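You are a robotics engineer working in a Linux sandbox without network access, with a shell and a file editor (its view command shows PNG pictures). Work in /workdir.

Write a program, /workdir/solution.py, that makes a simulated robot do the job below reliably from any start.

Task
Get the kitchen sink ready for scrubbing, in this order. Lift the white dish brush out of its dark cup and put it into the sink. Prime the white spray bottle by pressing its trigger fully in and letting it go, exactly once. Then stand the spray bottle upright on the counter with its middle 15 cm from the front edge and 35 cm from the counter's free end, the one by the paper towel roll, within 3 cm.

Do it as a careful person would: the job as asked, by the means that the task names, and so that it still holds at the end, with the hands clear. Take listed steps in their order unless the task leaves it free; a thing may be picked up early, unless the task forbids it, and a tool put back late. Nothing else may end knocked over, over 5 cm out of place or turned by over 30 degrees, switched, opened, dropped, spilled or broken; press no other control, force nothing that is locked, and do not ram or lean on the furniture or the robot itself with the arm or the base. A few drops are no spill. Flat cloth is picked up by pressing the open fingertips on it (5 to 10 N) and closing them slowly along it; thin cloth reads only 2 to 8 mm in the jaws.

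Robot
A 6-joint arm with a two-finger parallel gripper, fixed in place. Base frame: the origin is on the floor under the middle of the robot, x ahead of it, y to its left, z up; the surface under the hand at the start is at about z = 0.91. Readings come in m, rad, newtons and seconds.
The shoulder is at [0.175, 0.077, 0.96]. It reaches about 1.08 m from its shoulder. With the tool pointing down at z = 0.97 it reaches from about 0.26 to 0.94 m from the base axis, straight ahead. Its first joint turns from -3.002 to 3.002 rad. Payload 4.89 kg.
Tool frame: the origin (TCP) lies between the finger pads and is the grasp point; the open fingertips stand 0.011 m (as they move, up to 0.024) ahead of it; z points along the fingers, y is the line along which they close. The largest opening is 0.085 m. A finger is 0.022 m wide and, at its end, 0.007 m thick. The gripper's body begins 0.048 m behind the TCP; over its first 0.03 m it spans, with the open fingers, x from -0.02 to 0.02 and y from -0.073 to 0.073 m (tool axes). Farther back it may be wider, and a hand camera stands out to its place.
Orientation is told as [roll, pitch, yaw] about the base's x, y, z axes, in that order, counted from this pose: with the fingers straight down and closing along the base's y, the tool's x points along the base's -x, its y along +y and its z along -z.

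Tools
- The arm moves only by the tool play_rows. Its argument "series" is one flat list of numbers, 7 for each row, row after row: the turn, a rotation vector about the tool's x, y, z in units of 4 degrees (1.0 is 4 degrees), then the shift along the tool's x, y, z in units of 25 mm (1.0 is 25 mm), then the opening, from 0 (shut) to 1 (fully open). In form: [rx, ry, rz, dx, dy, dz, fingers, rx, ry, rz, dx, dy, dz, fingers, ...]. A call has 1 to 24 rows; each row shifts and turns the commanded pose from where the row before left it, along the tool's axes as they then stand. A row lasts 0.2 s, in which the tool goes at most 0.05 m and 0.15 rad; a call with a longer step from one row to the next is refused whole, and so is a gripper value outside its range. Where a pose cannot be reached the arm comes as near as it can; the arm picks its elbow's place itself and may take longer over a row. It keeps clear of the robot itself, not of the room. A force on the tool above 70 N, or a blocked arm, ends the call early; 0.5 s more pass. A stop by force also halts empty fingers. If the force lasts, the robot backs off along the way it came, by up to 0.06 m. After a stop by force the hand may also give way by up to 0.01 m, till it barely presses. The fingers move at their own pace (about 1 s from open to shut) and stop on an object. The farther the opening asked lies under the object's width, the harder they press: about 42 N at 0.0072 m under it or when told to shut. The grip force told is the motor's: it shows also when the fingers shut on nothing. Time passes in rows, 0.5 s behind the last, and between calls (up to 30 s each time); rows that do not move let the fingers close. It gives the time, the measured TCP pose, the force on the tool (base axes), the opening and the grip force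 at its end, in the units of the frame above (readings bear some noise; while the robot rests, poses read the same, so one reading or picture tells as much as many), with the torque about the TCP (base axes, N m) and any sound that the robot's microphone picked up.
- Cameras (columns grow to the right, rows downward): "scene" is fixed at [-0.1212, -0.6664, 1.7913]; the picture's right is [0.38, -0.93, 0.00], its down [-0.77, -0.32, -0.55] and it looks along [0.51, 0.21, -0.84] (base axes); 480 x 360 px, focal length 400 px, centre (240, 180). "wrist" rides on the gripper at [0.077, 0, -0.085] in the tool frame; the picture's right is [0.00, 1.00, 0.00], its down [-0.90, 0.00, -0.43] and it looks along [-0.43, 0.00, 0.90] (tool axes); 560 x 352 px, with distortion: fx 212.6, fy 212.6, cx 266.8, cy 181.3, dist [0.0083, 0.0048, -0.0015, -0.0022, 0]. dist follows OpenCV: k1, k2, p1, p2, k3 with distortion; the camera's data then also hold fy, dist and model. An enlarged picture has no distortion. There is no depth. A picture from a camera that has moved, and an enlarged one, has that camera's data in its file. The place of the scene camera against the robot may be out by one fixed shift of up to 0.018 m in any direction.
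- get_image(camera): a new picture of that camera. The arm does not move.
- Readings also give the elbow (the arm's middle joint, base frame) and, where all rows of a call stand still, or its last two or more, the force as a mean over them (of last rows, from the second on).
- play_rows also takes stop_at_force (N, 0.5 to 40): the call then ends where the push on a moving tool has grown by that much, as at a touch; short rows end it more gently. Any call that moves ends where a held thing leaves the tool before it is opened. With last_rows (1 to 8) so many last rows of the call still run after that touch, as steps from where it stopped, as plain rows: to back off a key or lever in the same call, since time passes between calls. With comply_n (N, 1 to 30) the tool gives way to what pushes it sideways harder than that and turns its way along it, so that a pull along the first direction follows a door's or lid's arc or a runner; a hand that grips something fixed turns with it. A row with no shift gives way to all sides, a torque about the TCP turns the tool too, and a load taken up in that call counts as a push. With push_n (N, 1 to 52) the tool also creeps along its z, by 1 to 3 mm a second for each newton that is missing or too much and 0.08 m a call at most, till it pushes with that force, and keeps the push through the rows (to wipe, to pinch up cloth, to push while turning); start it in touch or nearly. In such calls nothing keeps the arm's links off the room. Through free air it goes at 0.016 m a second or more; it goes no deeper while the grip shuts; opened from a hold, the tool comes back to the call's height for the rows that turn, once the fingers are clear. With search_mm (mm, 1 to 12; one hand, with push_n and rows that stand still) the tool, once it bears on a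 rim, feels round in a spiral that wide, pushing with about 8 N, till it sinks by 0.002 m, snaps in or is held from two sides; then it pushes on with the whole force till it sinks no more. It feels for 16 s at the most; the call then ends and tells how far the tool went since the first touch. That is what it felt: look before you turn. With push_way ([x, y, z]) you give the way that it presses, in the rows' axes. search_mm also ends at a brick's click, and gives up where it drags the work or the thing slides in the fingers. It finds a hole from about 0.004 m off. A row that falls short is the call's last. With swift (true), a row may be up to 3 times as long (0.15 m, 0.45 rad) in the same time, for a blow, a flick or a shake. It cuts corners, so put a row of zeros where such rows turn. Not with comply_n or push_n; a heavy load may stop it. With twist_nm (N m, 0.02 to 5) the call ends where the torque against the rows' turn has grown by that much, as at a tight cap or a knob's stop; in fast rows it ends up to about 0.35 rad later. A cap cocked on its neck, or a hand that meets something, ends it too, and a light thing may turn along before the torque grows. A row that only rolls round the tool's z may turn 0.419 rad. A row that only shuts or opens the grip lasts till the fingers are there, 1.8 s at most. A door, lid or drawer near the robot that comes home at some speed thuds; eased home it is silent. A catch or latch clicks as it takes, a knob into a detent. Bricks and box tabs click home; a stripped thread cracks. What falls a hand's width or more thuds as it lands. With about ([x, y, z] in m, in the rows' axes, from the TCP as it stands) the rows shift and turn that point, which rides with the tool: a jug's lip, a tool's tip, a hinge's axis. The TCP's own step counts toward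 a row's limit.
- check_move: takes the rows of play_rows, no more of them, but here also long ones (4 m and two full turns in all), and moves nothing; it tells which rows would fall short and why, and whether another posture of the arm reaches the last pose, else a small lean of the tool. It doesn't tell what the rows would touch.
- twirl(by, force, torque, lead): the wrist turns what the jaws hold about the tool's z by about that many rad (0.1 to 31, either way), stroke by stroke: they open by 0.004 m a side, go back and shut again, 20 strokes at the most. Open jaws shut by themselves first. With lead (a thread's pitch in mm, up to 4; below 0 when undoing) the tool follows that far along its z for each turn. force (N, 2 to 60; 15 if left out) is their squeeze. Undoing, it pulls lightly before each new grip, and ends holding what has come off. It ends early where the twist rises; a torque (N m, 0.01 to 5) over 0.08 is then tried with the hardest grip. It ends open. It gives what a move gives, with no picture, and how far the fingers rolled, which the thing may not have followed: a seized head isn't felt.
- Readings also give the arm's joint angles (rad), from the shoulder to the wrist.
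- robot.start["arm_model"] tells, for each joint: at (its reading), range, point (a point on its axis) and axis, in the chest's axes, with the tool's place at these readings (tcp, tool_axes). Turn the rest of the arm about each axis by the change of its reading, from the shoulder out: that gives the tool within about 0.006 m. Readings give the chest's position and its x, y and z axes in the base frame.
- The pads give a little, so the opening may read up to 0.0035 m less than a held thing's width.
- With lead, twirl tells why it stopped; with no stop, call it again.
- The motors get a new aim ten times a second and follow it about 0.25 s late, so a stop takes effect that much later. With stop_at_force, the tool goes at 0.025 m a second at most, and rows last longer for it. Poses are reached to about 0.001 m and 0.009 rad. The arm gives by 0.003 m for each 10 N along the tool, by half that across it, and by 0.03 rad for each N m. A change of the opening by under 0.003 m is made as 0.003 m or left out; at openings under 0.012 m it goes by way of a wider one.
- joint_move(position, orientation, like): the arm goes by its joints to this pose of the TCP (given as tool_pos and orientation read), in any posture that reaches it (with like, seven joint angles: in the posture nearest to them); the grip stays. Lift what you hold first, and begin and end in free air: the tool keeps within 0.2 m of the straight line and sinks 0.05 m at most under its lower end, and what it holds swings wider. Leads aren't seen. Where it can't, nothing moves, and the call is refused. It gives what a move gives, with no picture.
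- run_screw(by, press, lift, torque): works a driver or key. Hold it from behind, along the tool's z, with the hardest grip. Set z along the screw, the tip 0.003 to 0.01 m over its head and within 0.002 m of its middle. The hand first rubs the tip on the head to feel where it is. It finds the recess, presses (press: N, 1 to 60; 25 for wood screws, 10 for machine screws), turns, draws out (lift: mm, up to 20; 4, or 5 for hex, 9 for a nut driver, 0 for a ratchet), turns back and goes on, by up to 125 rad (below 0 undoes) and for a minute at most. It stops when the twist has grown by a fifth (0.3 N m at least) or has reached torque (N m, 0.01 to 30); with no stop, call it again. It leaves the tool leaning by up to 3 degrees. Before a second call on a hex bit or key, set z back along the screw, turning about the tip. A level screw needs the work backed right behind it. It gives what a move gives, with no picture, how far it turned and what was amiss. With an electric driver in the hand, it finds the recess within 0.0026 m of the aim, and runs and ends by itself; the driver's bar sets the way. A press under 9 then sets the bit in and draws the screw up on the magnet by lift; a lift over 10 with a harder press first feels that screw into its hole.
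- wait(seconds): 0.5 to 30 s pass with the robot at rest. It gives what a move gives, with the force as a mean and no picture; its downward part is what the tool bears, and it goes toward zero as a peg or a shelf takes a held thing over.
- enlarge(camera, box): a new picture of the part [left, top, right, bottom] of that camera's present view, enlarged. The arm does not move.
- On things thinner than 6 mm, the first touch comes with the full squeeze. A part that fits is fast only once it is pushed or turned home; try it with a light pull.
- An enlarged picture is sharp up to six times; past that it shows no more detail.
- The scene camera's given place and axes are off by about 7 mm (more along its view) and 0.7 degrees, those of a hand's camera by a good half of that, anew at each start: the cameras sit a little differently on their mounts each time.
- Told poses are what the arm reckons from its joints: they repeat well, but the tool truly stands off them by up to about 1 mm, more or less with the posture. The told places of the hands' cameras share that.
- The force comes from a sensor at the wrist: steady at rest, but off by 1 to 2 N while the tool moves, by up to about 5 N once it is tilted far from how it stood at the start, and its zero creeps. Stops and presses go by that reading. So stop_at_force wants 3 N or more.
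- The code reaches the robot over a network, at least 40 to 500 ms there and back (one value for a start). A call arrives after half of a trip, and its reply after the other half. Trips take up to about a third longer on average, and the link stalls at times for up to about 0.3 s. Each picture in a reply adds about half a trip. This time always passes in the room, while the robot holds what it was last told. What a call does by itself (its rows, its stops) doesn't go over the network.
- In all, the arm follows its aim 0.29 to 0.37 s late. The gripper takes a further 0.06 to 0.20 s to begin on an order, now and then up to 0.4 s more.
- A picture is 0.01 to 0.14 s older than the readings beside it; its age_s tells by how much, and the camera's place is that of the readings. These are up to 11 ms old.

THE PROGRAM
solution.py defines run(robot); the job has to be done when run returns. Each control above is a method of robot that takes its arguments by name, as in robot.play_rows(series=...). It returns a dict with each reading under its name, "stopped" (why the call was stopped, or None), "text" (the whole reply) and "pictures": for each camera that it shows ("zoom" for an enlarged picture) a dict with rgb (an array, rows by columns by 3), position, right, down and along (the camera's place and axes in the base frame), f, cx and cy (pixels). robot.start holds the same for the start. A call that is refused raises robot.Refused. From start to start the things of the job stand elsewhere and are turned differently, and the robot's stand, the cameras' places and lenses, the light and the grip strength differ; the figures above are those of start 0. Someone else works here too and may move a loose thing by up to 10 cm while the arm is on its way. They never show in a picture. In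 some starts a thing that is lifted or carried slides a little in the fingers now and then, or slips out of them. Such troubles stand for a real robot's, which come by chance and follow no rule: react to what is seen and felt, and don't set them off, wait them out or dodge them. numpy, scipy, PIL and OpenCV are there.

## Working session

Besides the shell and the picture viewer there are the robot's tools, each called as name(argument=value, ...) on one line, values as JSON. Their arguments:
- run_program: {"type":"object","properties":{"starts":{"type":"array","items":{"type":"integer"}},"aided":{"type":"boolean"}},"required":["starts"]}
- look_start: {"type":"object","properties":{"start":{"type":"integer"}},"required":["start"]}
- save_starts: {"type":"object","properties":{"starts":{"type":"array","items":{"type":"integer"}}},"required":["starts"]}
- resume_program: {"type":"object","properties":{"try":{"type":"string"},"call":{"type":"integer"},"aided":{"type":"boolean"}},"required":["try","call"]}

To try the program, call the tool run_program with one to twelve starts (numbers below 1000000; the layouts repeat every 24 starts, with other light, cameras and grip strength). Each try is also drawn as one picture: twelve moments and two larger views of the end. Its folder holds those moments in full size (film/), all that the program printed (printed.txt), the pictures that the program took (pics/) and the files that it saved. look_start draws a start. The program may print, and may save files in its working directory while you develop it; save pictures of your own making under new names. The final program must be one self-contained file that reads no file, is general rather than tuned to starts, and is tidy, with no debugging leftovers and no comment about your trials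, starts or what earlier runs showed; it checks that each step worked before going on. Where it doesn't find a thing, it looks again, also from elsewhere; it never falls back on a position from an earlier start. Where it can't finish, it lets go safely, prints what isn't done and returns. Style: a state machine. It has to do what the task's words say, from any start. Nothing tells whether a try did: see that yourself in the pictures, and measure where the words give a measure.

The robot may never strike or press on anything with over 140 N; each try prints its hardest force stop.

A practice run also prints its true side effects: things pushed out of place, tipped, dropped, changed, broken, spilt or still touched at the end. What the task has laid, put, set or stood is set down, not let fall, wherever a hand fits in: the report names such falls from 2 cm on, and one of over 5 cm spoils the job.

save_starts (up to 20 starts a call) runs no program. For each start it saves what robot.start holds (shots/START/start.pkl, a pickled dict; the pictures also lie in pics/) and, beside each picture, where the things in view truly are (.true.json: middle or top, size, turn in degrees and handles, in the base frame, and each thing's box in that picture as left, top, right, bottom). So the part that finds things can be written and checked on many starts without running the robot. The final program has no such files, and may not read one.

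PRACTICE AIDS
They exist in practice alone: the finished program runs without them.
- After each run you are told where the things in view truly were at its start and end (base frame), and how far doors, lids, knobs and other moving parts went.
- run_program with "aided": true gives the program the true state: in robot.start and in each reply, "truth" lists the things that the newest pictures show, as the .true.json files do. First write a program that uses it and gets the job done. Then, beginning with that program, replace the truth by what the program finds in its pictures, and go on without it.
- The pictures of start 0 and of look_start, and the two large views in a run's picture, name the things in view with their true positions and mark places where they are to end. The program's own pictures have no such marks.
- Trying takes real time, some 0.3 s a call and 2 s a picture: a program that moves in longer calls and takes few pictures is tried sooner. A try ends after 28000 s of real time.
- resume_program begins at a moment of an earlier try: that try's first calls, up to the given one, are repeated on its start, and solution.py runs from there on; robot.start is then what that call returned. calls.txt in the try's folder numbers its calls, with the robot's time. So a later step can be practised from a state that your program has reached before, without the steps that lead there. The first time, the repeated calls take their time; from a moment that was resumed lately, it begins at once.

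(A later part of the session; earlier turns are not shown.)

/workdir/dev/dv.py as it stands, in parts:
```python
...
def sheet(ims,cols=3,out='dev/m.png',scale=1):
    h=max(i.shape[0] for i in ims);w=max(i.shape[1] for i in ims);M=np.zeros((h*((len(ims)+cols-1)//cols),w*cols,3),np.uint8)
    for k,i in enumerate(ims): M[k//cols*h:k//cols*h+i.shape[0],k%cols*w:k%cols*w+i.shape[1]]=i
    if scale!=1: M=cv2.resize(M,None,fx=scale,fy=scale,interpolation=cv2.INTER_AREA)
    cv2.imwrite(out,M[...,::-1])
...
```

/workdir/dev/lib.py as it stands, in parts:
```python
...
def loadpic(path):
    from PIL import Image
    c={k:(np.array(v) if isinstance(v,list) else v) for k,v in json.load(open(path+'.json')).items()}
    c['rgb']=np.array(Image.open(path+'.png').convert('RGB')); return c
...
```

```bash
cd /workdir && cat src/c_see.py src/d_things.py
```

```text
# ---------------------------------------------------------------- pictures

class View:
    """A picture with its camera, its colour masks and the part that the robot leaves open."""

    def __init__(self, picture, robot_balls):
        self.camera = Pose(picture["position"],
                           np.column_stack([picture[k] for k in ("right", "down", "along")]))
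        self.focal = np.array([picture["f"], picture.get("fy", picture["f"])], float)
        self.centre = np.array([picture["cx"], picture["cy"]], float)
        self.dist = np.array(picture.get("dist", np.zeros(5)), float)
        rgb = cv2.GaussianBlur(picture["rgb"].astype(np.float32), (0, 0), 0.8) + 4
        self.size = np.array(rgb.shape[1::-1])
        self.light = np.log(rgb.mean(2))
        red, blue = np.log(rgb[..., 0] / rgb[..., 1]), np.log(rgb[..., 2] / rgb[..., 1])
        soft = cv2.GaussianBlur(rgb, (0, 0), 1.0)
        violet = np.log(soft[..., ::2] / soft[..., 1:2])
        self.masks = {
            "orange": (red > 0.66) & (blue < -0.45) & (rgb[..., 0] > 45),
            "purple": ((violet[..., 0] > 0.1) & (violet[..., 1] > 0.08)
                       & (violet[..., 1] > violet[..., 0] - 0.35) & (soft[..., 2] > 16)),
            "green": (red < -0.4) & (blue < -0.6) & (rgb[..., 1] > 35)}
        hidden = np.zeros(self.light.shape, np.uint8)
        for ball in robot_balls:
            outline = self.outline(ball[:3], ball[3] + 0.003)
            if outline is not None:
                cv2.fillConvexPoly(hidden, cv2.convexHull(outline.astype(np.int32)), 1)
        self.open = 1 - hidden

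    def project(self, points):
        local = self.camera.local(points)
        flat = np.clip(local[..., :2] / np.maximum(local[..., 2:], 1e-4), -4, 4)
        x, y = flat[..., 0], flat[..., 1]
        k1, k2, p1, p2, k3 = self.dist
        r2 = np.minimum(x * x + y * y, 4)
        gain = 1 + r2 * (k1 + r2 * (k2 + r2 * k3))
        bent = np.stack([x * gain + 2 * p1 * x * y + p2 * (r2 + 2 * x * x),
                         y * gain + 2 * p2 * x * y + p1 * (r2 + 2 * y * y)], -1)
        return bent * self.focal + self.centre

    def ray(self, pixel):
        flat = cv2.undistortPoints(((pixel - self.centre) / self.focal).reshape(1, 1, 2),
                                   np.eye(3), self.dist).ravel()
        return unit(self.camera.R @ np.r_[flat, 1])

    def outline(self, centre, radius):
        """Pixels round a ball, or None if it isn't in front of the camera."""
        way = centre - self.camera.p
        distance = np.linalg.norm(way)
        if distance < 1.2 * radius or way @ self.camera.R[:, 2] < 0.5 * radius:
            return None
        across = axes(way, self.camera.R[:, 0] + 0.01 * self.camera.R[:, 1])
        spread = radius / np.sqrt(1 - (radius / distance) ** 2)
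        return self.project(centre + spread * ring(12) @ across.T)

    def window(self, centre, radius):
        """The picture's box (low and high corner) that shows a ball, or None."""
        outline = self.outline(centre, radius)
        if outline is None:
            return None
        low = np.maximum(outline.min(0), 0).astype(int)
        high = np.minimum(outline.max(0), self.size).astype(int)
        return (low, high) if (high - low).min() >= 8 else None

    def sample(self, points):
        """Log brightness at a grid of points in space, and whether each is in sight."""
        pixels = self.project(points).astype(np.float32)
        light = cv2.remap(self.light, pixels, None, cv2.INTER_LINEAR, borderMode=cv2.BORDER_REPLICATE)
        return light, cv2.remap(self.open, pixels, None, cv2.INTER_NEAREST) > 0

    def blobs(self, colour, count=4):
        """The largest patches of a colour, as rays through their middles."""
        joined = cv2.morphologyEx(self.masks[colour].astype(np.uint8), cv2.MORPH_CLOSE, np.ones((3, 3)))
        _, _, stats, middles = cv2.connectedComponentsWithStats(joined)
        areas = stats[1:, cv2.CC_STAT_AREA]
        return [self.ray(middles[i + 1]) for i in np.argsort(-areas)[:count] if areas[i] >= 10]

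    def at_height(self, ray, z):
        """Where a ray comes down to a height, or None."""
        reach = (z - self.camera.p[2]) / ray[2] if abs(ray[2]) > 0.1 else -1
        return self.camera.p + reach * ray if reach > 0 else None


def ring(count):
    a = np.arange(count) * 2 * np.pi / count
    return np.c_[np.cos(a), np.sin(a), 0 * a]


def crossing(view_a, ray_a, view_b, ray_b):
    """The point where two rays come nearest, and how far they miss each other."""
    reach = np.linalg.lstsq(np.c_[ray_a, -ray_b], view_b.camera.p - view_a.camera.p, rcond=None)[0]
    a, b = view_a.camera.p + reach[0] * ray_a, view_b.camera.p + reach[1] * ray_b
    return (a + b) / 2, np.linalg.norm(a - b) if reach.min() > 0.03 else np.inf


def improve(score, pose, steps, tries=300):
    """Shift and turn a pose to raise its score; steps are x, y, z and turns about them, 0 to hold."""
    steps = np.asarray(steps, float)
    free = np.flatnonzero(steps)

    def moved(x):
        change = np.zeros(6)
        change[free] = x * steps[free]
        return Pose(pose.p + change[:3], Rotation.from_rotvec(change[3:]).as_matrix() @ pose.R)

    simplex = np.vstack([np.zeros(len(free)), np.eye(len(free))])
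    found = optimize.minimize(lambda x: -score(moved(x)), simplex[0], method="Nelder-Mead",
                              options=dict(initial_simplex=simplex, maxfev=tries, xatol=0.02, fatol=2e-3))
    return moved(found.x), -found.fun


# ---------------------------------------------------------------- finding the counter

def edge(a, b, bright_side):
    """Points along a line on the counter, each with the direction to its brighter side."""
    count = int(np.linalg.norm(np.subtract(b, a)) / 0.01)
    return np.c_[np.linspace(a, b, count), np.zeros(count), np.tile([*bright_side, 0], (count, 1))]


EDGES = {
    "front": edge((0, -0.01), (0, -0.75), (1, 0)),
    "end": edge((0.01, 0), (0.40, 0), (0, -1)),
    "rim": np.vstack([
        edge((RIM[0, 0] + 0.03, RIM[1, 1]), (RIM[1, 0] - 0.03, RIM[1, 1]), (0, 1)),
        edge((RIM[0, 0] + 0.03, RIM[0, 1]), (RIM[1, 0] - 0.03, RIM[0, 1]), (0, -1)),
        edge((RIM[0, 0], RIM[0, 1] + 0.03), (RIM[0, 0], RIM[1, 1] - 0.03), (-1, 0))])}
ALL_EDGES = np.vstack(list(EDGES.values()))


def edge_contrast(view, kitchen, edges, spread):
    """For each edge point, from -1 to 1: is the counter's side the brighter? 0 where unseen."""
    sides = np.stack([edges[:, :3] + spread * edges[:, 3:], edges[:, :3] - spread * edges[:, 3:]])
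    light, seen = view.sample(kitchen.world(sides))
    return np.tanh((light[0] - light[1]) / 0.3) * seen.all(0)


def refine_kitchen(views, kitchen):
    middle = Pose([0.15, -0.4, 0], np.eye(3))
    pose = kitchen @ middle
    for spreads in ((0.008, 0.016, 0.024), (0.003, 0.006, 0.009), (0.002, 0.004)):
        def score(trial):
            return sum(edge_contrast(view, trial @ middle.inverse(), ALL_EDGES, spread).mean()
                       for view in views for spread in spreads)
        pose, _ = improve(score, pose, np.array([1, 1, 0, 0, 0, 2.5]) * spreads[0])
    return pose @ middle.inverse()


def edges_seen(views, kitchen):
    """For each edge, the length of it that the best of the views confirms."""
    return {name: max((edge_contrast(view, kitchen, edges, 0.007) > 0.4).sum() for view in views) * 0.01
            for name, edges in EDGES.items()}


def find_kitchen(views):
    """Search every place and turn of the counter's edges and the sink's rim, seen from above."""
    cell, span, half = 0.01, 190, 70
    ticks = np.arange(-span, span + 1) * cell
    plane = np.dstack([*np.meshgrid(ticks, ticks), np.full((len(ticks),) * 2, COUNTER_HEIGHT)])
    slopes = np.zeros((*plane.shape[:2], 2), np.float32)
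    for view in views:
        light, seen = view.sample(plane)
        slope = np.dstack([cv2.Sobel(light, cv2.CV_32F, *d, scale=0.25) for d in ((1, 0), (0, 1))])
        slope /= np.hypot(np.linalg.norm(slope, axis=2, keepdims=True), 0.3)
        slopes += slope * cv2.erode(seen.astype(np.uint8), np.ones((3, 3)))[..., None]
    slopes = cv2.GaussianBlur(slopes, (0, 0), 0.8)
    middle = np.array([0.2, -0.5, 0])
    spots = plane[half:-half, half:-half]
    found = []
    for angle in np.radians(np.arange(0, 360, 2)):
        R = turn(UP, angle)
        template = np.zeros((2 * half + 1, 2 * half + 1, 2), np.float32)
        cells = np.rint((ALL_EDGES[:, :3] - middle) @ R.T / cell).astype(int) + half
        np.add.at(template, (cells[:, 1], cells[:, 0]), (ALL_EDGES[:, 3:] @ R.T)[:, :2])
        match = cv2.matchTemplate(slopes, template, cv2.TM_CCORR)
        match[spots @ R[:, 0] < middle[0] + 0.15] = -1  # the robot stands in front of the counter
        best = np.unravel_index(match.argmax(), match.shape)
        found.append((match[best], Pose(spots[best] - R @ middle, R)))
    return refine_kitchen(views, max(found, key=lambda f: f[0])[1])


# ---------------------------------------------------------------- finding the things

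PLAIN, TINTED, EITHER = 0, 1, 2


def lathe(*levels):
    """A convex part from level ellipses, each given as (z, radius along x, radius along y)."""
    return np.vstack([ring(16) * (a, b, 0) + UP * z for z, a, b in levels])


def slab(half_width, *corners):
    """A convex part from its side outline, given as (x, z) corners."""
    return np.array([(x, side * half_width, z) for x, z in corners for side in (-1, 1)])


# The bottle's frame: origin in the middle of its base, x toward the nozzle, z up.
BOTTLE_PARTS = [
    (lathe((0.0, 0.056, 0.032), (0.08, 0.056, 0.032)), EITHER),  # the label has some orange
    (lathe((0.085, 0.052, 0.028), (0.115, 0.044, 0.025), (0.17, 0.018, 0.017)), PLAIN),
    (lathe((0.17, 0.014, 0.014), (0.203, 0.014, 0.014)), PLAIN),
    (lathe((0.203, 0.0168, 0.0168), (0.223, 0.0168, 0.0168)), TINTED),  # collar
    (lathe((0.223, 0.011, 0.011), (0.237, 0.011, 0.011)), TINTED),
    (slab(0.013, (-0.02, 0.263), (-0.032, 0.256), (-0.04, 0.228), (-0.035, 0.224), (-0.014, 0.236)), PLAIN),
    (slab(0.013, (-0.024, 0.263), (0.012, 0.267), (0.012, 0.237), (-0.018, 0.236)), PLAIN),
    (slab(0.013, (0.012, 0.267), (0.044, 0.268), (0.044, 0.248), (0.012, 0.237)), PLAIN),
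    (slab(0.008, (0.044, 0.249), (0.044, 0.265), (0.058, 0.265), (0.058, 0.249)), TINTED),  # nozzle
    (slab(0.008, (0.031, 0.242), (0.039, 0.245), (0.0465, 0.216), (0.039, 0.215)), TINTED),  # trigger
    (slab(0.008, (0.039, 0.215), (0.0465, 0.216), (0.045, 0.198), (0.038, 0.198)), TINTED)]
BOTTLE_HEAD = np.array([0.02, 0.0, 0.23])
BOTTLE_BODY = np.vstack([ball_row((x, 0, 0.03), (x, 0, 0.10), 0.031, 3) for x in (-0.025, 0, 0.025)]
                        + [[(0, 0, 0.135, 0.034), (0, 0, 0.16, 0.022)]])
BOTTLE_TOP = np.vstack([ball_row((-0.028, 0, 0.24), (0.046, 0, 0.256), 0.02, 5),
                        [(0, 0, 0.19, 0.018), (0, 0, 0.215, 0.02), (0.042, 0, 0.225, 0.014),
                         (0.042, 0, 0.205, 0.012)]])

# The brush's frame: origin in the middle of its head, x out of the bristles, the handle toward -z.
FACING_X = np.array([[0.0, 0, 1], [0, 1, 0], [-1, 0, 0]])
BRUSH_PARTS = [(lathe((0.0, 0.028, 0.028), (0.0185, 0.027, 0.027)) @ FACING_X.T, TINTED),
               (lathe((-0.011, 0.034, 0.034), (0.0, 0.034, 0.034)) @ FACING_X.T, PLAIN)]
HANDLE_WAY = unit([-0.228, 0.0, -0.974])
HANDLE_RADIUS = 0.0085
WHITE_END, BRUSH_END = 0.103, 0.212


def on_handle(distance):
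    """The point on the handle's axis at this distance from where it leaves the head."""
    return np.array([-0.007, 0.0, -0.025]) + np.multiply.outer(distance, HANDLE_WAY)


BRUSH_HEAD = np.vstack([np.c_[(ring(8) * 0.024 - 0.005 * UP) @ FACING_X.T, np.full(8, 0.011)],
                        np.c_[(ring(6) * 0.017 + 0.008 * UP) @ FACING_X.T, np.full(6, 0.013)]])
BRUSH_HANDLE = ball_row(on_handle(0.01), on_handle(BRUSH_END - 0.008), 0.01, 12)


class Silhouette:
    """Scores a thing's pose by how its tinted parts cover their colour in the views."""

    def __init__(self, views, parts, colour, centre, radius):
        self.points = np.vstack([points for points, _ in parts])
        self.splits = np.cumsum([len(points) for points, _ in parts])[:-1]
        self.middles = np.array([points.mean(0) for points, _ in parts])
        self.kinds = [kind for _, kind in parts]
        self.crops = []
        for view in views:
            window = view.window(centre, radius)
            if window is not None:
                low, high = window
                stride = int((high - low).max() // 220) + 1
                part = np.s_[low[1]:high[1]:stride, low[0]:high[0]:stride]
                self.crops.append((view, low, stride, view.masks[colour][part], view.open[part] > 0))

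    def counts(self, pose):
        """For each view: pixels where model and colour agree, and where either is present."""
        points, middles = pose.world(self.points), pose.world(self.middles)
        counts = []
        for view, low, stride, seen, in_sight in self.crops:
            corners = np.split(((view.project(points) - low) * (16 / stride)).astype(np.int32), self.splits)
            drawn = np.zeros(seen.shape, np.uint8)
            for i in np.argsort(-np.linalg.norm(middles - view.camera.p, axis=1)):
                cv2.fillConvexPoly(drawn, cv2.convexHull(corners[i]), self.kinds[i], cv2.LINE_8, 4)
            tinted = drawn == TINTED
            counts.append((np.count_nonzero(tinted & seen),
                           np.count_nonzero(tinted & in_sight | seen & (drawn != EITHER))))
        return np.array(counts).reshape(-1, 2)

    def score(self, pose):
        counts = self.counts(pose)
        return (counts[:, 0] / (counts[:, 1] + 5)).mean() if len(counts) else 0.0


def fit_bottle(views, guess, height_step=0.003):
    """Refine the pose of the upright bottle; returns it with its score."""
    match = Silhouette(views, BOTTLE_PARTS, "orange", guess.world(BOTTLE_HEAD), 0.075)
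    pose, score = guess, 0.0
    for scale in (2.0, 0.7):
        pose, score = improve(match.score, pose, np.array([0.003, 0.003, height_step, 0, 0, 0.08]) * scale)
    return pose, score


def over_counter(kitchen, point, margin=0.03):
    x, y, _ = kitchen.local(point)
    return -margin < x < 0.6 and RIM[0, 1] < y < margin


def find_bottle(views, kitchen):
    """The upright bottle, by its orange collar, trigger and nozzle; returns pose and score."""
    guesses = []
    for view in views:
        for ray in view.blobs("orange"):
            spot = view.at_height(ray, COUNTER_HEIGHT + BOTTLE_HEAD[2])
            if spot is None or not over_counter(kitchen, spot):
                continue
            match = Silhouette(views, BOTTLE_PARTS, "orange", spot, 0.085)
            for angle in np.arange(12) * np.pi / 6:
                for ahead in (0.0, 0.02, 0.045):
                    R = turn(UP, angle)
                    pose = Pose(spot - R @ (ahead, 0, BOTTLE_HEAD[2]), R)
                    guesses.append((match.score(pose), pose))
    guesses.sort(key=lambda g: -g[0])
    return max((fit_bottle(views, pose) for _, pose in guesses[:4]), key=lambda f: f[1], default=(None, 0.0))


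def handle_score(views, brush):
    """Is there a pale bar with two edges where the handle should be, and a dark grip beyond it?"""
    white = brush.world(on_handle(np.linspace(0.02, WHITE_END - 0.006, 12)))
    black = brush.world(on_handle(np.linspace(WHITE_END + 0.006, BRUSH_END - 0.01, 12)))
    line = np.vstack([white, black])
    offsets = np.array([-1.6, -0.5, 0, 0.5, 1.6])[:, None, None] * HANDLE_RADIUS
    total = 0.0
    for view in views:
        across = unit(np.cross(brush.R @ HANDLE_WAY, line - view.camera.p))
        light, seen = view.sample(line + offsets * across)
        dark = np.clip((np.log(70) - light[1:4].mean(0)) / 0.6, 0, 1)
        steps = np.tanh(np.stack([light[1] - light[0], light[3] - light[4]]) / 0.3)
        pale_bar = (1 - dark) * (0.3 + 0.7 * np.abs(steps).mean(0))
        dark_bar = dark * (0.5 - 0.5 * np.minimum(steps, 0).mean(0))
        total += (np.r_[pale_bar[:12], dark_bar[12:]] * seen[2]).mean()
    return total / len(views)


def fit_brush(views, guess, size=1.0):
    """Refine the brush's pose by its bristles and its handle; returns it with the bristles' score."""
    match = Silhouette(views, BRUSH_PARTS, "purple", guess.p, 0.06)
    pose = guess
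    for scale in (size, size / 3):
        pose, _ = improve(lambda trial: match.score(trial) + handle_score(views, trial), pose,
                          np.array([0.004, 0.004, 0.004, 0.05, 0.05, 0.05]) * scale)
    return pose, match.score(pose)


def brush_at(views, spot):
    """The best pose of a brush whose bristles are near this spot."""
    match = Silhouette(views, BRUSH_PARTS, "purple", spot, 0.06)
    faces = [heading(a) * np.cos(b) + UP * np.sin(b)
             for a in np.arange(8) * np.pi / 4 for b in (-1.2, -0.5, 0, 0.5, 1.2)]
    guesses = [axes(face, UP) @ FACING_X.T for face in faces]
    guesses = sorted((Pose(spot - 0.012 * R[:, 0], R) for R in guesses), key=lambda g: -match.score(g))
    found = []
    for guess in guesses[:5]:
        head, _ = improve(match.score, guess, [0.005, 0.005, 0.005, 0.2, 0.2, 0.2], tries=150)
        rolled = [Pose(head.p, turn(head.R[:, 0], a) @ head.R) for a in np.radians(np.arange(0, 360, 3))]
        pose, score = fit_brush(views, max(rolled, key=lambda r: handle_score(views, r)))
        found.append((score + handle_score(views, pose), pose, score))
    return max(found, key=lambda f: f[0])[1:]


def crossings(views, colour, kitchen):
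    """Spots over the counter where rays to this colour meet, the best first."""
    spots = []
    for a, b in itertools.combinations(views, 2):
        for ray_a, ray_b in itertools.product(a.blobs(colour), b.blobs(colour)):
            spot, miss = crossing(a, ray_a, b, ray_b)
            if (miss < 0.04 and ray_a @ ray_b < 0.99 and over_counter(kitchen, spot)
                    and SINK_FLOOR - 0.03 < spot[2] - COUNTER_HEIGHT < 0.3):
                spots.append((miss, spot))
    return [spot for _, spot in sorted(spots, key=lambda s: s[0])]
```

```bash
cd /workdir && cat dev/head.py dev/build.sh dev/lib.py dev/dv.py dev/t2.py; echo ------; cat solution.py
```

```text
import numpy as np, cv2, time, pickle
from scipy.spatial.transform import Rotation
from scipy.spatial.distance import cdist
from scipy import optimize, ndimage
import itertools
cd /workdir; cat dev/head.py src/[a-y]_*.py > dev/core.py
import numpy as np, pickle, json
from scipy.spatial.transform import Rotation as Rot
R0=np.diag([-1.,1,-1])
def unit(v): v=np.asarray(v,float); return v/np.linalg.norm(v)
def pose(r): return np.array(r['tool_pos']), Rot.from_euler('xyz',r['orientation']).as_matrix()@R0
def euler(R): return Rot.from_matrix(R@R0.T).as_euler('xyz')
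def frame(z,x=None,y=None):
    z=unit(z)
    if x is not None:
        x=unit(np.asarray(x)-z*np.dot(x,z)); y=np.cross(z,x)
    else:
        y=unit(np.asarray(y)-z*np.dot(y,z)); x=np.cross(y,z)
    return np.column_stack([x,y,z])
class Arm:
    def __init__(s,start):
        m=start['arm_model']; idx=[0,1,3,4,5,6]
        s.idx=idx
        c=np.array(start['chest position'])
        s.q0=np.array(m['at'])[idx]; s.rng=np.array(m['range'])[idx]
        s.pt=np.array(m['point'])[idx]+c; s.ax=np.array([unit(m['axis'][i]) for i in idx])
        s.tcp=np.array(m['tcp'])+c; s.R=Rot.from_matrix(np.array(m['tool_axes']).T).as_matrix()
    def fk(s,q):
        R=np.eye(3);t=np.zeros(3);P=[];A=[]
        for i in range(6):
            P.append(R@s.pt[i]+t);A.append(R@s.ax[i])
            Q=Rot.from_rotvec(s.ax[i]*(q[i]-s.q0[i])).as_matrix()
            t=t+R@(s.pt[i]-Q@s.pt[i]);R=R@Q
        return R@s.tcp+t,R@s.R,np.array(P),np.array(A)
    def ik(s,p,R,q):
        q=np.array(q,float)
        for _ in range(100):
            pp,RR,P,A=s.fk(q)
            e=np.r_[p-pp,0.3*Rot.from_matrix(R@RR.T).as_rotvec()]
            if np.linalg.norm(e)<2e-4: return q
            J=np.vstack([np.cross(A,pp-P).T,0.3*A.T])
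            d=J.T@np.linalg.solve(J@J.T+1e-4*np.eye(6),e)
            q=np.clip(q+d*min(1,0.3/np.abs(d).max()),s.rng[:,0],s.rng[:,1])
        return None
class Bot:
    def __init__(s,robot):
        s.r=robot; s.last=robot.start; s.open=1.0
        s.arm=Arm(robot.start) if 'arm_model' in robot.start else None
    def rows(s,p0,Ra,p1,Rb,step=0.04,astep=0.13,n=None):
        rv=Rot.from_matrix(Ra.T@Rb).as_rotvec()
        n=n or max(1,int(np.ceil(max(np.linalg.norm(p1-p0)/step,np.linalg.norm(rv)/astep))))
        out=[];R=Ra
        for i in range(n):
            out.append([*(rv/n/np.radians(4)),*(R.T@(p1-p0)/n/0.025),s.open])
            R=R@Rot.from_rotvec(rv/n).as_matrix()
        return out
    def go(s,p,R=None,step=0.04,astep=0.13,**kw):
        p0,Ra=pose(s.last); R=Ra if R is None else R
        rows=s.rows(p0,Ra,np.array(p,float),R,step,astep)
        for i in range(0,len(rows),24):
            s.last=s.r.play_rows(series=[float(x) for r in rows[i:i+24] for x in r],**kw)
            if s.last['stopped']: print('STOP',s.last['stopped']);break
        p1,R1=pose(s.last)
        print('go',np.round(p,3),'err',np.round((p1-p)*1000,1),np.round(np.degrees(Rot.from_matrix(R1@R.T).magnitude()),2),'q',s.last['joint angles'],'F',s.last['contact_force'],'w',s.last['width'])
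        if 'out of reach' in s.last['text']: print(s.last['text']); raise SystemExit
        return s.last
    def grip(s,o,n=1,**kw):
        s.open=o
        s.last=s.r.play_rows(series=[0,0,0,0,0,0,o]*n,**kw); 
        print('grip',o,'w',s.last['width'],'ff',s.last['finger_force'],'F',s.last['contact_force'],s.last['ft_torque'])
        return s.last
def truth(r): return {t['name']:t for t in (r['truth']['things'] if isinstance(r['truth'],dict) else r['truth'])}
def project(c,P):
    d=np.asarray(P,float)-c['position']; z=d@c['along']
    x=d@c['right']/z;y=d@c['down']/z
    if 'dist' in c:
        k1,k2,p1,p2,k3=c['dist'];r2=x*x+y*y;g=1+k1*r2+k2*r2**2+k3*r2**3
        x,y=x*g+2*p1*x*y+p2*(r2+2*x*x),y*g+p1*(r2+2*y*y)+2*p2*x*y
    return np.stack([c['cx']+c['f']*x,c['cy']+c.get('fy',c['f'])*y],-1)
Z=np.array([0,0,1.])
CAM=np.array([0.077,0,-0.085]); CA=unit([-0.43,0,0.90])
def look_pose(cam,target,xhint):
    """tool pose so that wrist cam at cam looks at target"""
    a=unit(np.asarray(target)-cam); C=frame(a,x=xhint)
    T=frame(CA,x=[1,0,0]); R=C@T.T
    return cam-R@CAM,R
def zoom_at(robot,P,half,camera='wrist',c=None):
    c=c or robot.get_image(camera=camera)['pictures'][camera]
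    x,y=project(c,P); h,w=c['rgb'].shape[:2]
    hw=half*w/h
    return robot.enlarge(camera=camera,box=[int(max(0,x-hw)),int(max(0,y-half)),int(min(w,x+hw)),int(min(h,y+half))])['pictures']['zoom']
def loadpic(path):
    from PIL import Image
    c={k:(np.array(v) if isinstance(v,list) else v) for k,v in json.load(open(path+'.json')).items()}
    c['rgb']=np.array(Image.open(path+'.png').convert('RGB')); return c
def ortho(c,o,ex,ey,w,h,res):
    import cv2
    gx,gy=np.meshgrid(np.arange(w)*res,np.arange(h)*res)
    P=np.asarray(o)+gx[...,None]*ex+gy[...,None]*ey
    uv=project(c,P).astype(np.float32)
    return cv2.remap(c['rgb'],uv[...,0],uv[...,1],cv2.INTER_CUBIC)
def start_truth(s):
    T={}
    for c in('scene','wrist'):
        for t in json.load(open(f'/workdir/shots/{s%24}/pics/000_{c}.true.json'))['things']: T[t['name']]=t
    return T
def kframe(T):
    y=np.radians(T['kitchen sink']['yaw']);u=np.array([np.cos(y),np.sin(y),0]);v=np.array([-u[1],u[0],0])
    o=np.array(T['kitchen sink']['centre'])-u*0.28+v*0.725;o[2]=0
    return o,u,v
def grid(c,o,ex,x0,x1,z0,z1,res,ey=Z,step=1):
    import cv2
    w=int(round((x1-x0)/res));h=int(round((z1-z0)/res))
    im=ortho(c,o+ex*x0+ey*z1,ex,-ey,w,h,res).copy(); g=im.copy()
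    for x in np.arange(np.ceil(x0*100/step)*step,x1*100,step):
        px=int((x/100-x0)/res); cv2.line(g,(px,0),(px,h),(0,160,255),1); cv2.putText(im,'%d'%x,(px+1,10),0,0.35,(0,255,0));cv2.putText(g,'%d'%x,(px+1,10),0,0.35,(0,255,0))
    for z in np.arange(np.ceil(z0*100/step)*step,z1*100,step):
        py=int((z1-z/100)/res); cv2.line(g,(0,py),(w,py),(0,160,255),1); cv2.putText(im,'%d'%z,(0,py-1),0,0.35,(0,255,0));cv2.putText(g,'%d'%z,(0,py-1),0,0.35,(0,255,0))
    return cv2.addWeighted(im,0.5,g,0.5,0)
def ray(c,uv):
    import cv2
    uv=np.asarray(uv,float); sh=uv.shape[:-1]
    Km=np.array([[c['f'],0,c['cx']],[0,c.get('fy',c['f']),c['cy']],[0,0,1]])
    n=cv2.undistortPoints(uv.reshape(-1,1,2),Km,np.array(c.get('dist',np.zeros(5)),float)).reshape(*sh,2)
    d=n[...,:1]*c['right']+n[...,1:]*c['down']+c['along']
    return d/np.linalg.norm(d,axis=-1,keepdims=True)
def tri(obs):
    A=np.zeros((3,3));b=np.zeros(3)
    for c,uv in obs:
        d=ray(c,uv);M=np.eye(3)-np.outer(d,d);A+=M;b+=M@c['position']
    return np.linalg.solve(A,b)
import sys; sys.path.insert(0,'/workdir/dev')
from core import *
import lib
def truthK(s):
    T=lib.start_truth(s);o,u,v=lib.kframe(T);return Pose(o+UP*0.91,np.c_[u,v,UP]),T
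def mkview(path,width=0.085):
    c=lib.loadpic(path);C=Pose(c['position'],np.column_stack([c[k] for k in('right','down','along')]))
    T=Pose(CAMERA_AT,np.column_stack([[0,1,0],[-0.903,0,-0.43],CAMERA_ALONG]))
    balls=placed(C@T.inverse(),hand_balls(width)) if 'scene' not in path and c['position'][2]<1.495 else []
    v=View(c,balls);v.rgb=c['rgb'];return v
def draw(v,pose,parts,extra=None,mask=None,hid=True):
    im=v.rgb.copy()
    if mask: im[cv2.morphologyEx(v.masks[mask].astype(np.uint8),cv2.MORPH_GRADIENT,np.ones((2,2)))>0]=(255,255,0)
    if hid: im[cv2.morphologyEx(v.open,cv2.MORPH_GRADIENT,np.ones((2,2)))>0]=(0,100,255)
    if pose is not None:
        for P,l in parts: cv2.polylines(im,[cv2.convexHull(np.rint(v.project(pose.world(P))).astype(np.int32))],True,(0,255,0) if l==1 else (0,160,160))
    return im
HP=[(np.vstack([on_handle(a)+ring(12)@axes(HANDLE_WAY,np.array([1.,0,0])).T*HANDLE_RADIUS for a in ab]),0) for ab in((0,WHITE_END),(WHITE_END,BRUSH_END))]
def sheet(ims,cols=3,out='dev/m.png',scale=1):
    h=max(i.shape[0] for i in ims);w=max(i.shape[1] for i in ims);M=np.zeros((h*((len(ims)+cols-1)//cols),w*cols,3),np.uint8)
    for k,i in enumerate(ims): M[k//cols*h:k//cols*h+i.shape[0],k%cols*w:k%cols*w+i.shape[1]]=i
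    if scale!=1: M=cv2.resize(M,None,fx=scale,fy=scale,interpolation=cv2.INTER_AREA)
    cv2.imwrite(out,M[...,::-1])
def desc(K,P):
    L=K.inverse()@P;return f"p={np.round(L.p,4)} x={np.round(L.R[:,0],3)} z={np.round(L.R[:,2],3)}"
from dv import *
K,T=truthK(0)
V=[mkview('runs/004_start0/pics/'+x) for x in('006_zoom','012_zoom','027_zoom')]
t=time.time();p,s=find_bottle(V,K);print(desc(K,p),s,time.time()-t)
ims=[draw(v,p,BOTTLE_PARTS,mask='orange')[::-1,::-1] for v in V]
V=[mkview('runs/004_start0/pics/'+x) for x in('015_zoom','020_zoom','026_wrist')]
t=time.time();sp=crossings(V[:2],'purple',K);print(K.local(sp));p,s=brush_at(V[:2],sp[0]);print(desc(K,p),s,handle_score(V,p),time.time()-t)
ims+=[draw(v,p,BRUSH_PARTS+HP,mask='purple')[::-1,::-1] for v in V]
sheet(ims)
for s in range(24):
    K,T=truthK(s);st=pickle.load(open(f'shots/{s}/start.pkl','rb'));arm=Arm(st);P=Pose(*lib.pose(st))
    V=[View(c,arm.balls(P,0.085)) for c in st['pictures'].values()]
    t=time.time();p,sc=find_bottle(V[:1],K)
    print(s,np.round((p.world([0.002,0,0.135])-T['spray bottle']['centre'])*1000),round(np.degrees(np.arctan2(*(K.R.T@p.R[:,0])[:2]*[1,-1]))),round(sc,2),round(time.time()-t,1),end=' | ')
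------
import sys; sys.path.insert(0,'/workdir/dev')
from lib import *
def run(robot):
    b=Bot(robot)
    T=truth(robot.start)
    o,u,v=kframe(T)
    def K(a,c,z): return o+u*a+v*c+Z*z
    def show(*names):
        robot.get_image(camera='scene'); T=truth(robot.get_image(camera='wrist'))|truth(b.last)
        for n in names:
            if n in T:
                t=T[n];d=np.array(t['centre'])-o
                print('   #',n,np.round([d@u,d@v,d[2]],3),{k:t[k] for k in('yaw','tilt','foot_top_z','now') if k in t})
        return T
    p,R=pose(b.last)
    b.go(K(0.1,-0.3,1.30),frame(-Z,x=-u)); show('dish brush','spray bottle')
    h=unit(-0.46*u-0.1*v+0.88*Z); g=K(0.319,-0.387,1.05)+h*0.012
    w=unit(v-h*(v@h)); z=unit(w*np.cos(np.radians(15))-h*np.sin(np.radians(15)))
    Rg=frame(z,x=-h); print('z',z@u,z@v,z[2])
    b.open=0.6
    b.go(K(0.18,-0.53,1.22),frame(-Z+0.7*v,x=-v))
    b.go(g-z*0.1,Rg); show('dish brush','brush cup')
    b.go(g-z*0.004,step=0.02); show('dish brush')
    b.grip(0.0); show('dish brush')
    p,R=pose(b.last)
    b.go(p+h*0.05,step=0.01); b.go(p+h*0.13+Z*0.03,step=0.02); show('dish brush','brush cup')
    Rl=frame(-Z*np.cos(np.radians(21))-v*np.sin(np.radians(21)),x=-v)
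    b.go(K(0.19,-0.55,1.17),step=0.03)
    b.go(K(0.19,-0.66,1.0),Rl,step=0.03); show('dish brush')
    b.go(K(0.19,-0.66,0.82),Rl,step=0.03); show('dish brush')
    b.go(K(0.19,-0.66,0.75),Rl,step=0.005,stop_at_force=4); show('dish brush')
    b.grip(0.4); show('dish brush')
    p,R=pose(b.last)
    b.go(p+Z*0.1,step=0.02); show('dish brush')
    b.go(K(0.15,-0.6,1.15),frame(-Z,x=-u)); T=show('dish brush','spray bottle')
    b.go(K(0.15,-0.4,1.28),frame(-Z,x=-u)); T=show('dish brush','spray bottle')
    t=T['spray bottle'];y=np.radians(t['yaw']);f=-np.array([np.cos(y),np.sin(y),0]);ax=np.array(t['centre'])-f*0.002;ax[2]=0
    Rd=frame(-Z,x=f); b.open=0.7
    b.go(ax+Z*1.25,Rd); show('spray bottle')
    b.go(ax+Z*1.168,step=0.02); b.grip(0); show('spray bottle')
    print(robot.wait(seconds=0.5)['contact_force'])
    b.go(ax+Z*1.195,step=0.01); print(robot.wait(seconds=0.5)['contact_force']); show('spray bottle')
    b.go(K(0.15,-0.35,1.195),step=0.02); show('spray bottle')
    b.go(K(0.15,-0.35,1.16),step=0.004,stop_at_force=4); show('spray bottle')
    b.grip(0.7); b.go(K(0.15,-0.35,1.3));show('spray bottle','spray bottle trigger')
```

View /workdir/start0/pics/000_scene.png

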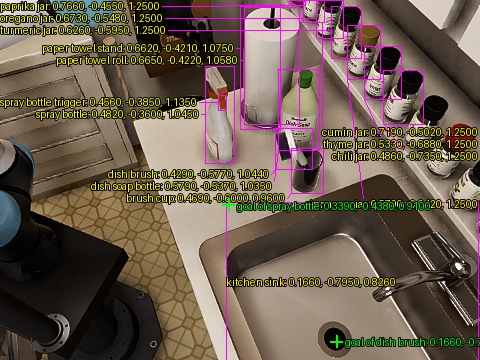

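View /workdir/dev/m.png

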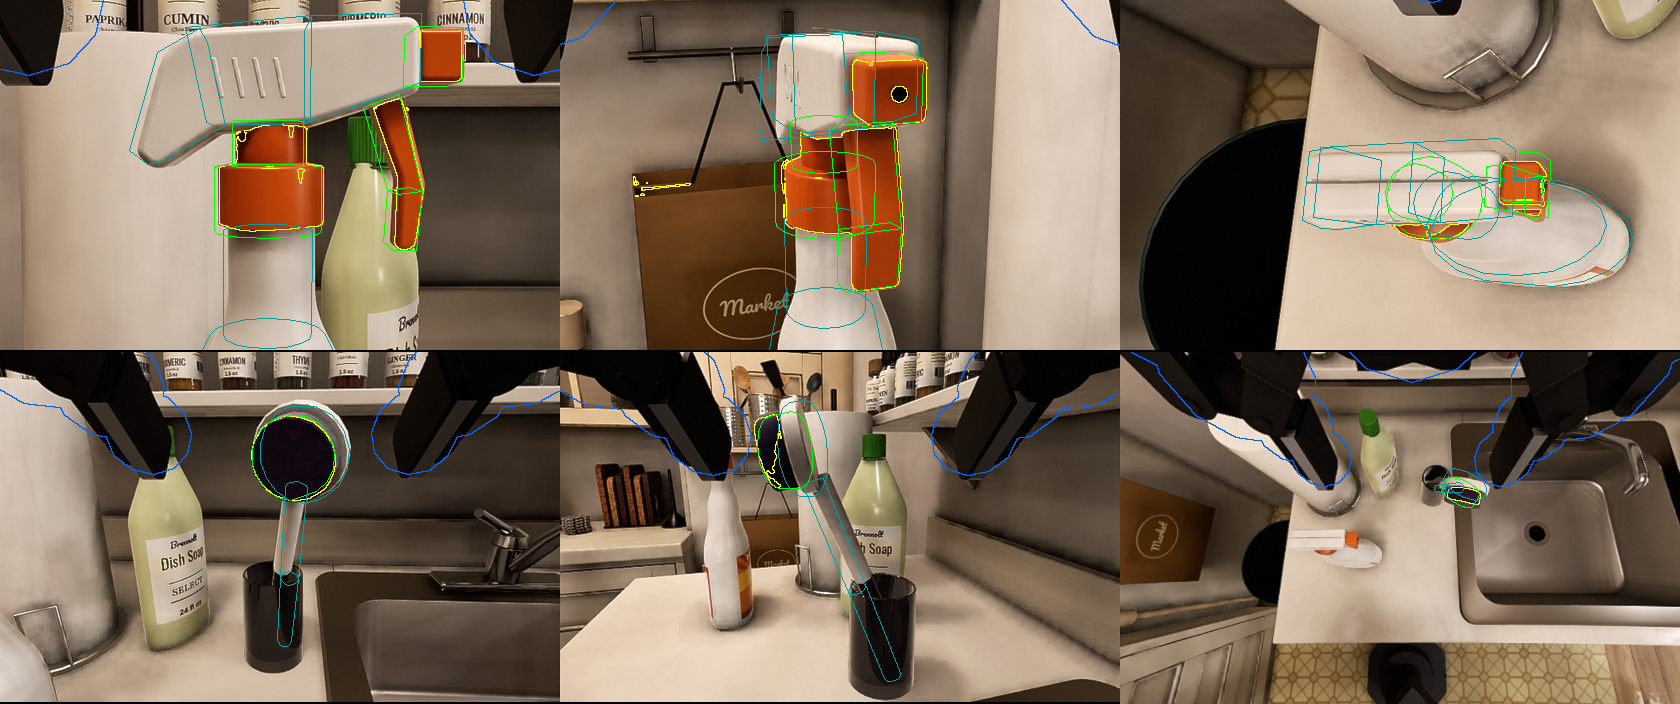

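```bash
cd /workdir && cat shots/0/pics/000_scene.true.json | head -c 3500; echo; cat dev/g1.py; ls runs/004_start0/pics runs/005_start9/pics | head -120 | tr '\n' ' '
```

```text
{"time_s": 0.0, "things": [{"name": "dish brush", "centre": [0.429, -0.577, 1.044], "size": [0.068, 0.042, 0.271], "yaw": -146.0, "tilt": 26, "foot_top_z": [0.906, 1.181], "box": [275, 128, 312, 169]}, {"name": "kitchen sink", "centre": [0.166, -0.795, 0.826], "size": [0.406, 0.516, 0.172], "yaw": -45.0, "tilt": 0, "foot_top_z": [0.74, 0.912], "box": [226, 202, 478, 360]}, {"name": "spray bottle trigger", "centre": [0.456, -0.385, 1.135], "handles": [[0.451, -0.39, 1.13]], "moves": "turns", "axis": [0.71, -0.71, 0.0], "pivot": [0.459, -0.383, 1.158], "now": -0.0, "shut_open": [0.0, 20.0], "box": [218, 95, 226, 110]}, {"name": "spray bottle", "centre": [0.482, -0.36, 1.045], "size": [0.111, 0.058, 0.27], "yaw": 45.0, "tilt": 0, "foot_top_z": [0.91, 1.18], "box": [205, 66, 234, 163]}, {"name": "kitchen counter", "top": [0.431, -0.346, 0.91], "size": [0.26, 0.38], "yaw": -45.0}, {"name": "paper towel roll", "centre": [0.665, -0.422, 1.058], "size": [0.128, 0.128, 0.28], "yaw": -45.0, "tilt": 0, "foot_top_z": [0.918, 1.198], "box": [244, 7, 299, 124]}, {"name": "oregano jar", "centre": [0.673, -0.548, 1.25], "size": [0.044, 0.044, 0.1], "yaw": -166.0, "tilt": 0, "foot_top_z": [1.2, 1.3], "box": [316, 0, 343, 38]}, {"name": "turmeric jar", "centre": [0.626, -0.595, 1.25], "size": [0.044, 0.044, 0.1], "yaw": -156.0, "tilt": 0, "foot_top_z": [1.2, 1.3], "box": [331, 6, 361, 58]}, {"name": "cumin jar", "centre": [0.719, -0.502, 1.25], "size": [0.044, 0.044, 0.1], "yaw": -133.0, "tilt": 0, "foot_top_z": [1.2, 1.3], "box": [303, 0, 324, 22]}, {"name": "cinnamon jar", "centre": [0.579, -0.642, 1.25], "size":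 [0.044, 0.044, 0.1], "yaw": -145.0, "tilt": 0, "foot_top_z": [1.2, 1.3], "box": [347, 25, 380, 79]}, {"name": "paprika jar", "centre": [0.766, -0.455, 1.25], "size": [0.044, 0.044, 0.1], "yaw": -97.0, "tilt": 0, "foot_top_z": [1.2, 1.3], "box": [290, 0, 305, 5]}, {"name": "dish soap bottle", "centre": [0.579, -0.537, 1.035], "size": [0.09, 0.054, 0.25], "yaw": -75.0, "tilt": 0, "foot_top_z": [0.91, 1.16], "box": [278, 69, 319, 150]}, {"name": "thyme jar", "centre": [0.533, -0.688, 1.25], "size": [0.044, 0.044, 0.1], "yaw": -103.0, "tilt": 0, "foot_top_z": [1.2, 1.3], "box": [364, 46, 401, 99]}, {"name": "paper towel stand", "centre": [0.662, -0.421, 1.075], "size": [0.156, 0.15, 0.33], "yaw": 155.0, "tilt": 0, "foot_top_z": [0.91, 1.24], "box": [240, 6, 280, 129]}, {"name": "chili jar", "centre": [0.486, -0.735, 1.25], "size": [0.044, 0.044, 0.1], "yaw": -148.0, "tilt": 0, "foot_top_z": [1.2, 1.3], "box": [383, 70, 423, 124]}, {"name": "brush cup", "centre": [0.469, -0.6, 0.96], "size": [0.068, 0.068, 0.1], "yaw": -45.0, "tilt": 0, "foot_top_z": [0.91, 1.01], "box": [291, 148, 323, 193]}]}
import sys; sys.path.insert(0,'/workdir/dev')
from core import *
import lib
for s in (0,11,13,9,21):
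    st=pickle.load(open(f'shots/{s}/start.pkl','rb'));T=lib.start_truth(s);o,u,v=lib.kframe(T)
    K=Pose(o+UP*0.91,np.c_[u,v,UP]);arm=Arm(st)
    p,R=lib.pose(st);print(np.round(arm.solve(p[None],R[None])[0][0]-np.array(st['joint angles'])[[0,1,3,4,5,6]],3),arm.hand,arm.link,arm.upper,arm.fore)
    h=K.R@unit([-0.46,-0.1,0.88]);g0=K.world([0.319,-0.387,0.14]);n=K.R@heading(np.radians(169))
    B=Pose(g0,axes(h,n))
    head=np.array([[0.012+0.005,0.024*np.cos(a),0.10+0.024*np.sin(a),0.012] for a in np.arange(8)*np.pi/4]+[[0.035,0.017*np.cos(a),0.095+0.017*np.sin(a),0.014] for a in np.arange(6)*np.pi/3])
    cup=placed(K,ball_row([0.356,-0.373,0.02],[0.356,-0.373,0.075],0.04,3));soap=placed(K,ball_row([0.389,-0.25,0.04],[0.389,-0.25,0.21],0.045,5))
    c=np.array(T['spray bottle']['centre']);bot=ball_row([c[0],c[1],0.95],[c[0],c[1],1.14],0.06,5)
    sp=Space(arm,K,[placed(B,head),cup,soap,bot],0.05)
    res=[]
    for t in(0.0,0.015):
     for phi in range(0,360,10):
      for al in(50,60,70,80,90,100):
        for fl in(-1,1):
            w=B.R@heading(np.radians(phi));z=w*np.sin(np.radians(al))-h*np.cos(np.radians(al))
            G=Pose(g0+h*t,axes(z,fl*h))
            cl,q=sp.clearance(G.p[None],G.R[None])
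            if cl[0]<0: continue
            sp2=Space(arm,K,[cup,soap,bot],0.02)
            res.append((round(min(sp.least(G.backed(0.07),G),sp2.least(G,G.shifted(h*0.13))),3),t,phi,al,fl,np.round(z@K.R,2),np.round(q[0],2)))
    res.sort(key=lambda r:-r[0])
    for r in res[:5]+[r for r in res if r[4]==1][:3]: print('  ',*r)
runs/004_start0/pics: 000_scene.json 000_scene.png 000_wrist.json 000_wrist.png 005_wrist.json 005_wrist.png 006_zoom.json 006_zoom.png 007_zoom.json 007_zoom.png 011_wrist.json 011_wrist.png 012_zoom.json 012_zoom.png 014_wrist.json 014_wrist.png 015_zoom.json 015_zoom.png 019_wrist.json 019_wrist.png 020_zoom.json 020_zoom.png 021_zoom.json 021_zoom.png 022_zoom.json 022_zoom.png 026_wrist.json 026_wrist.png 027_zoom.json 027_zoom.png 028_zoom.json 028_zoom.png  runs/005_start9/pics: 000_scene.json 000_scene.png 000_wrist.json 000_wrist.png 003_wrist.json 003_wrist.png 005_wrist.json 005_wrist.png 008_wrist.json 008_wrist.png 010_wrist.json 010_wrist.png 013_wrist.json 013_wrist.png 015_wrist.json 015_wrist.png 017_wrist.json 017_wrist.png 018_zoom.json 018_zoom.png 022_wrist.json 022_wrist.png 023_zoom.json 023_zoom.png 024_wrist.json 024_wrist.png 025_zoom.json 025_zoom.png 
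```

```bash
cd /workdir && cat dev/col.py; cat > dev/t3.py <<'E'
from dv import *
ims=[]
for s in range(24):
    T={t['name']:t for t in __import__('json').load(open(f'shots/{s}/pics/000_scene.true.json'))['things']}
    c=lib.loadpic(f'shots/{s}/pics/000_scene')
    if 'dish brush' not in T: print(s,'none'); continue
    l,t,r,b=T['dish brush']['box']; x,y=(l+r)//2,(t+b)//2
    im=np.pad(c['rgb'],((50,50),(50,50),(0,0)))[y+50-35:y+50+35,x+50-35:x+50+35]
    ims.append(cv2.resize(im,None,fx=3,fy=3,interpolation=cv2.INTER_CUBIC))
sheet(ims,8)
c=lib.loadpic('runs/004_start0/pics/020_zoom')
print(c['rgb'].shape)
im=c['rgb'][::-1,::-1]
for y in (70,90,110): print(im[y,190:250:4].tolist())
E
cd /workdir && PYTHONPATH=dev python3 dev/t3.py
```

```text
import sys; sys.path.insert(0,'/workdir/dev')
from core import *
import lib
import glob
H={k:[] for k in('or','pu','gr','ct')}
rows=[]
for s in range(24):
    st=pickle.load(open(f'shots/{s}/start.pkl','rb'));T=lib.start_truth(s);o,u,v=lib.kframe(T);K=Pose(o+UP*0.91,np.c_[u,v,UP])
    for cn,c in st['pictures'].items():
        f=cv2.GaussianBlur(c['rgb'].astype(np.float32),(0,0),0.8)+4;L=np.log(f)
        rg=L[...,0]-L[...,1];bg=L[...,2]-L[...,1]
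        def roi(P,r,key,frac):
            z=(P-c['position'])@c['along']
            if z<0.03: return None
            x,y=lib.project(c,P);rr=int(r*c['f']/z)+3
            if not(rr<x<f.shape[1]-rr and rr<y<f.shape[0]-rr): return None
            sl=(slice(int(y)-rr,int(y)+rr),slice(int(x)-rr,int(x)+rr));k=key[sl].ravel();i=np.argsort(-k)[:max(4,int(len(k)*frac))]
            return np.round([np.median(a[sl].ravel()[i]) for a in(rg,bg,np.exp(L[...,1]))],2)
        b=np.array(T['spray bottle']['centre']);b[2]=1.13
        m=L[...,1]>np.percentile(L[...,1],75)
        print(s,cn[0],'white',np.round([np.median(rg[m]),np.median(bg[m])],2),'or',roi(b,0.05,rg,0.04),'pu',roi(K.world([0.26,-0.398,0.222]),0.035,bg,0.1),'gr',roi(K.world([0.389,-0.25,0.238]),0.025,-rg,0.1))Traceback (most recent call last):
  File "/workdir/dev/t3.py", line 1, in <module>
    from dv import *
  File "/workdir/dev/dv.py", line 2, in <module>
    from core import *
  File "/workdir/dev/core.py", line 1, in <module>
    import numpy as np, cv2, time, pickle
ModuleNotFoundError: No module named 'cv2'
```

View /workdir/dev/m.png

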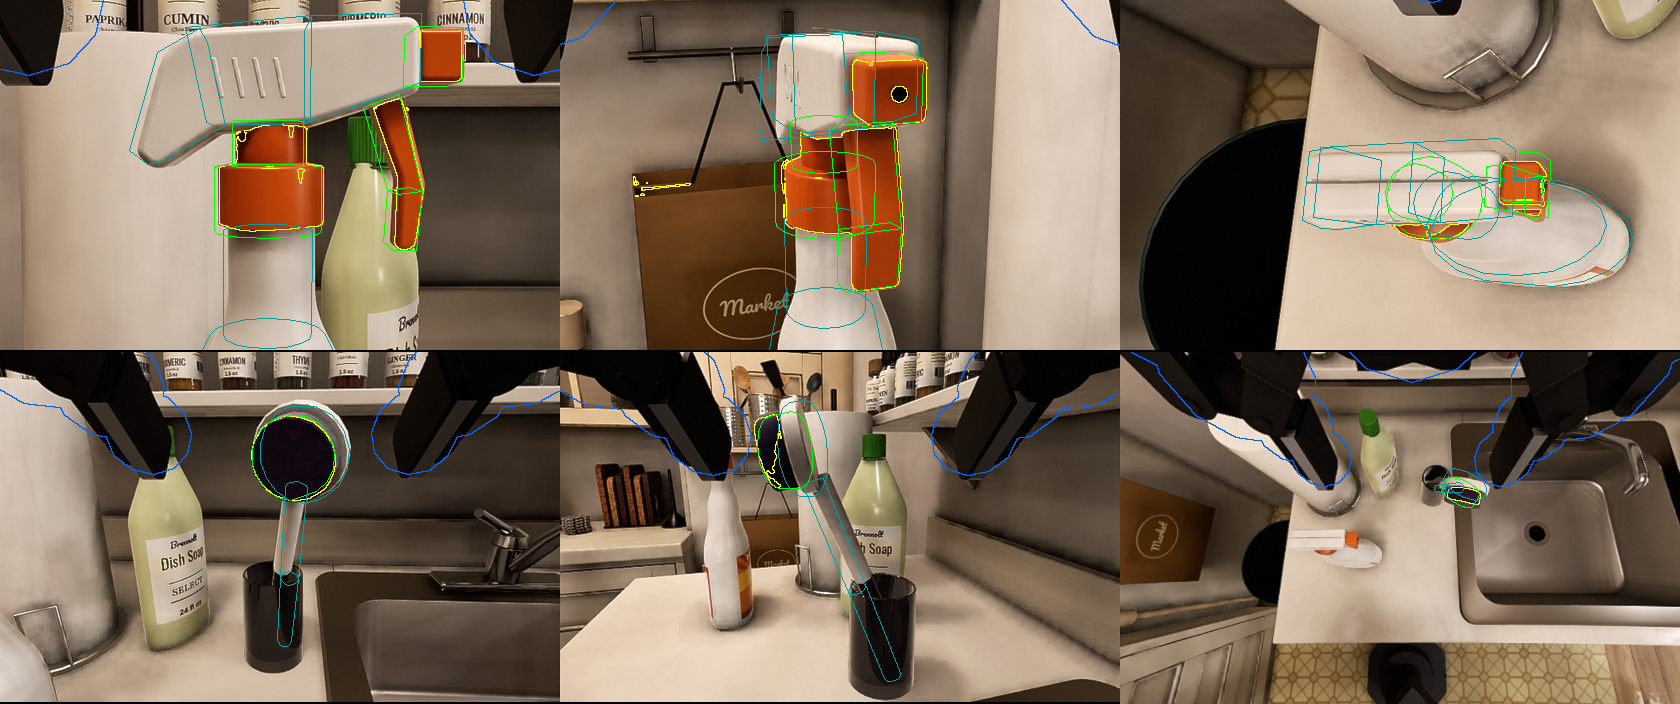

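```bash
cd /workdir && python3 dev/t3.py
```

```text
(350, 560, 3)
[[146, 116, 87], [124, 106, 103], [73, 57, 68], [63, 49, 61], [59, 45, 57], [50, 35, 48], [37, 26, 35], [27, 18, 24], [204, 185, 169], [205, 187, 171], [201, 182, 165], [199, 178, 162], [138, 120, 103], [148, 127, 107], [165, 145, 128]]
[[154, 123, 93], [96, 75, 61], [21, 10, 24], [21, 11, 25], [18, 10, 23], [14, 8, 18], [12, 6, 14], [9, 5, 11], [6, 3, 5], [150, 134, 122], [118, 104, 91], [114, 99, 87], [110, 96, 84], [98, 85, 73], [143, 124, 104]]
[[99, 83, 68], [105, 88, 72], [102, 86, 70], [11, 4, 10], [12, 6, 17], [10, 6, 15], [10, 5, 14], [6, 4, 9], [5, 4, 7], [4, 3, 4], [93, 84, 78], [82, 70, 61], [74, 63, 55], [81, 70, 61], [75, 66, 57]]
```

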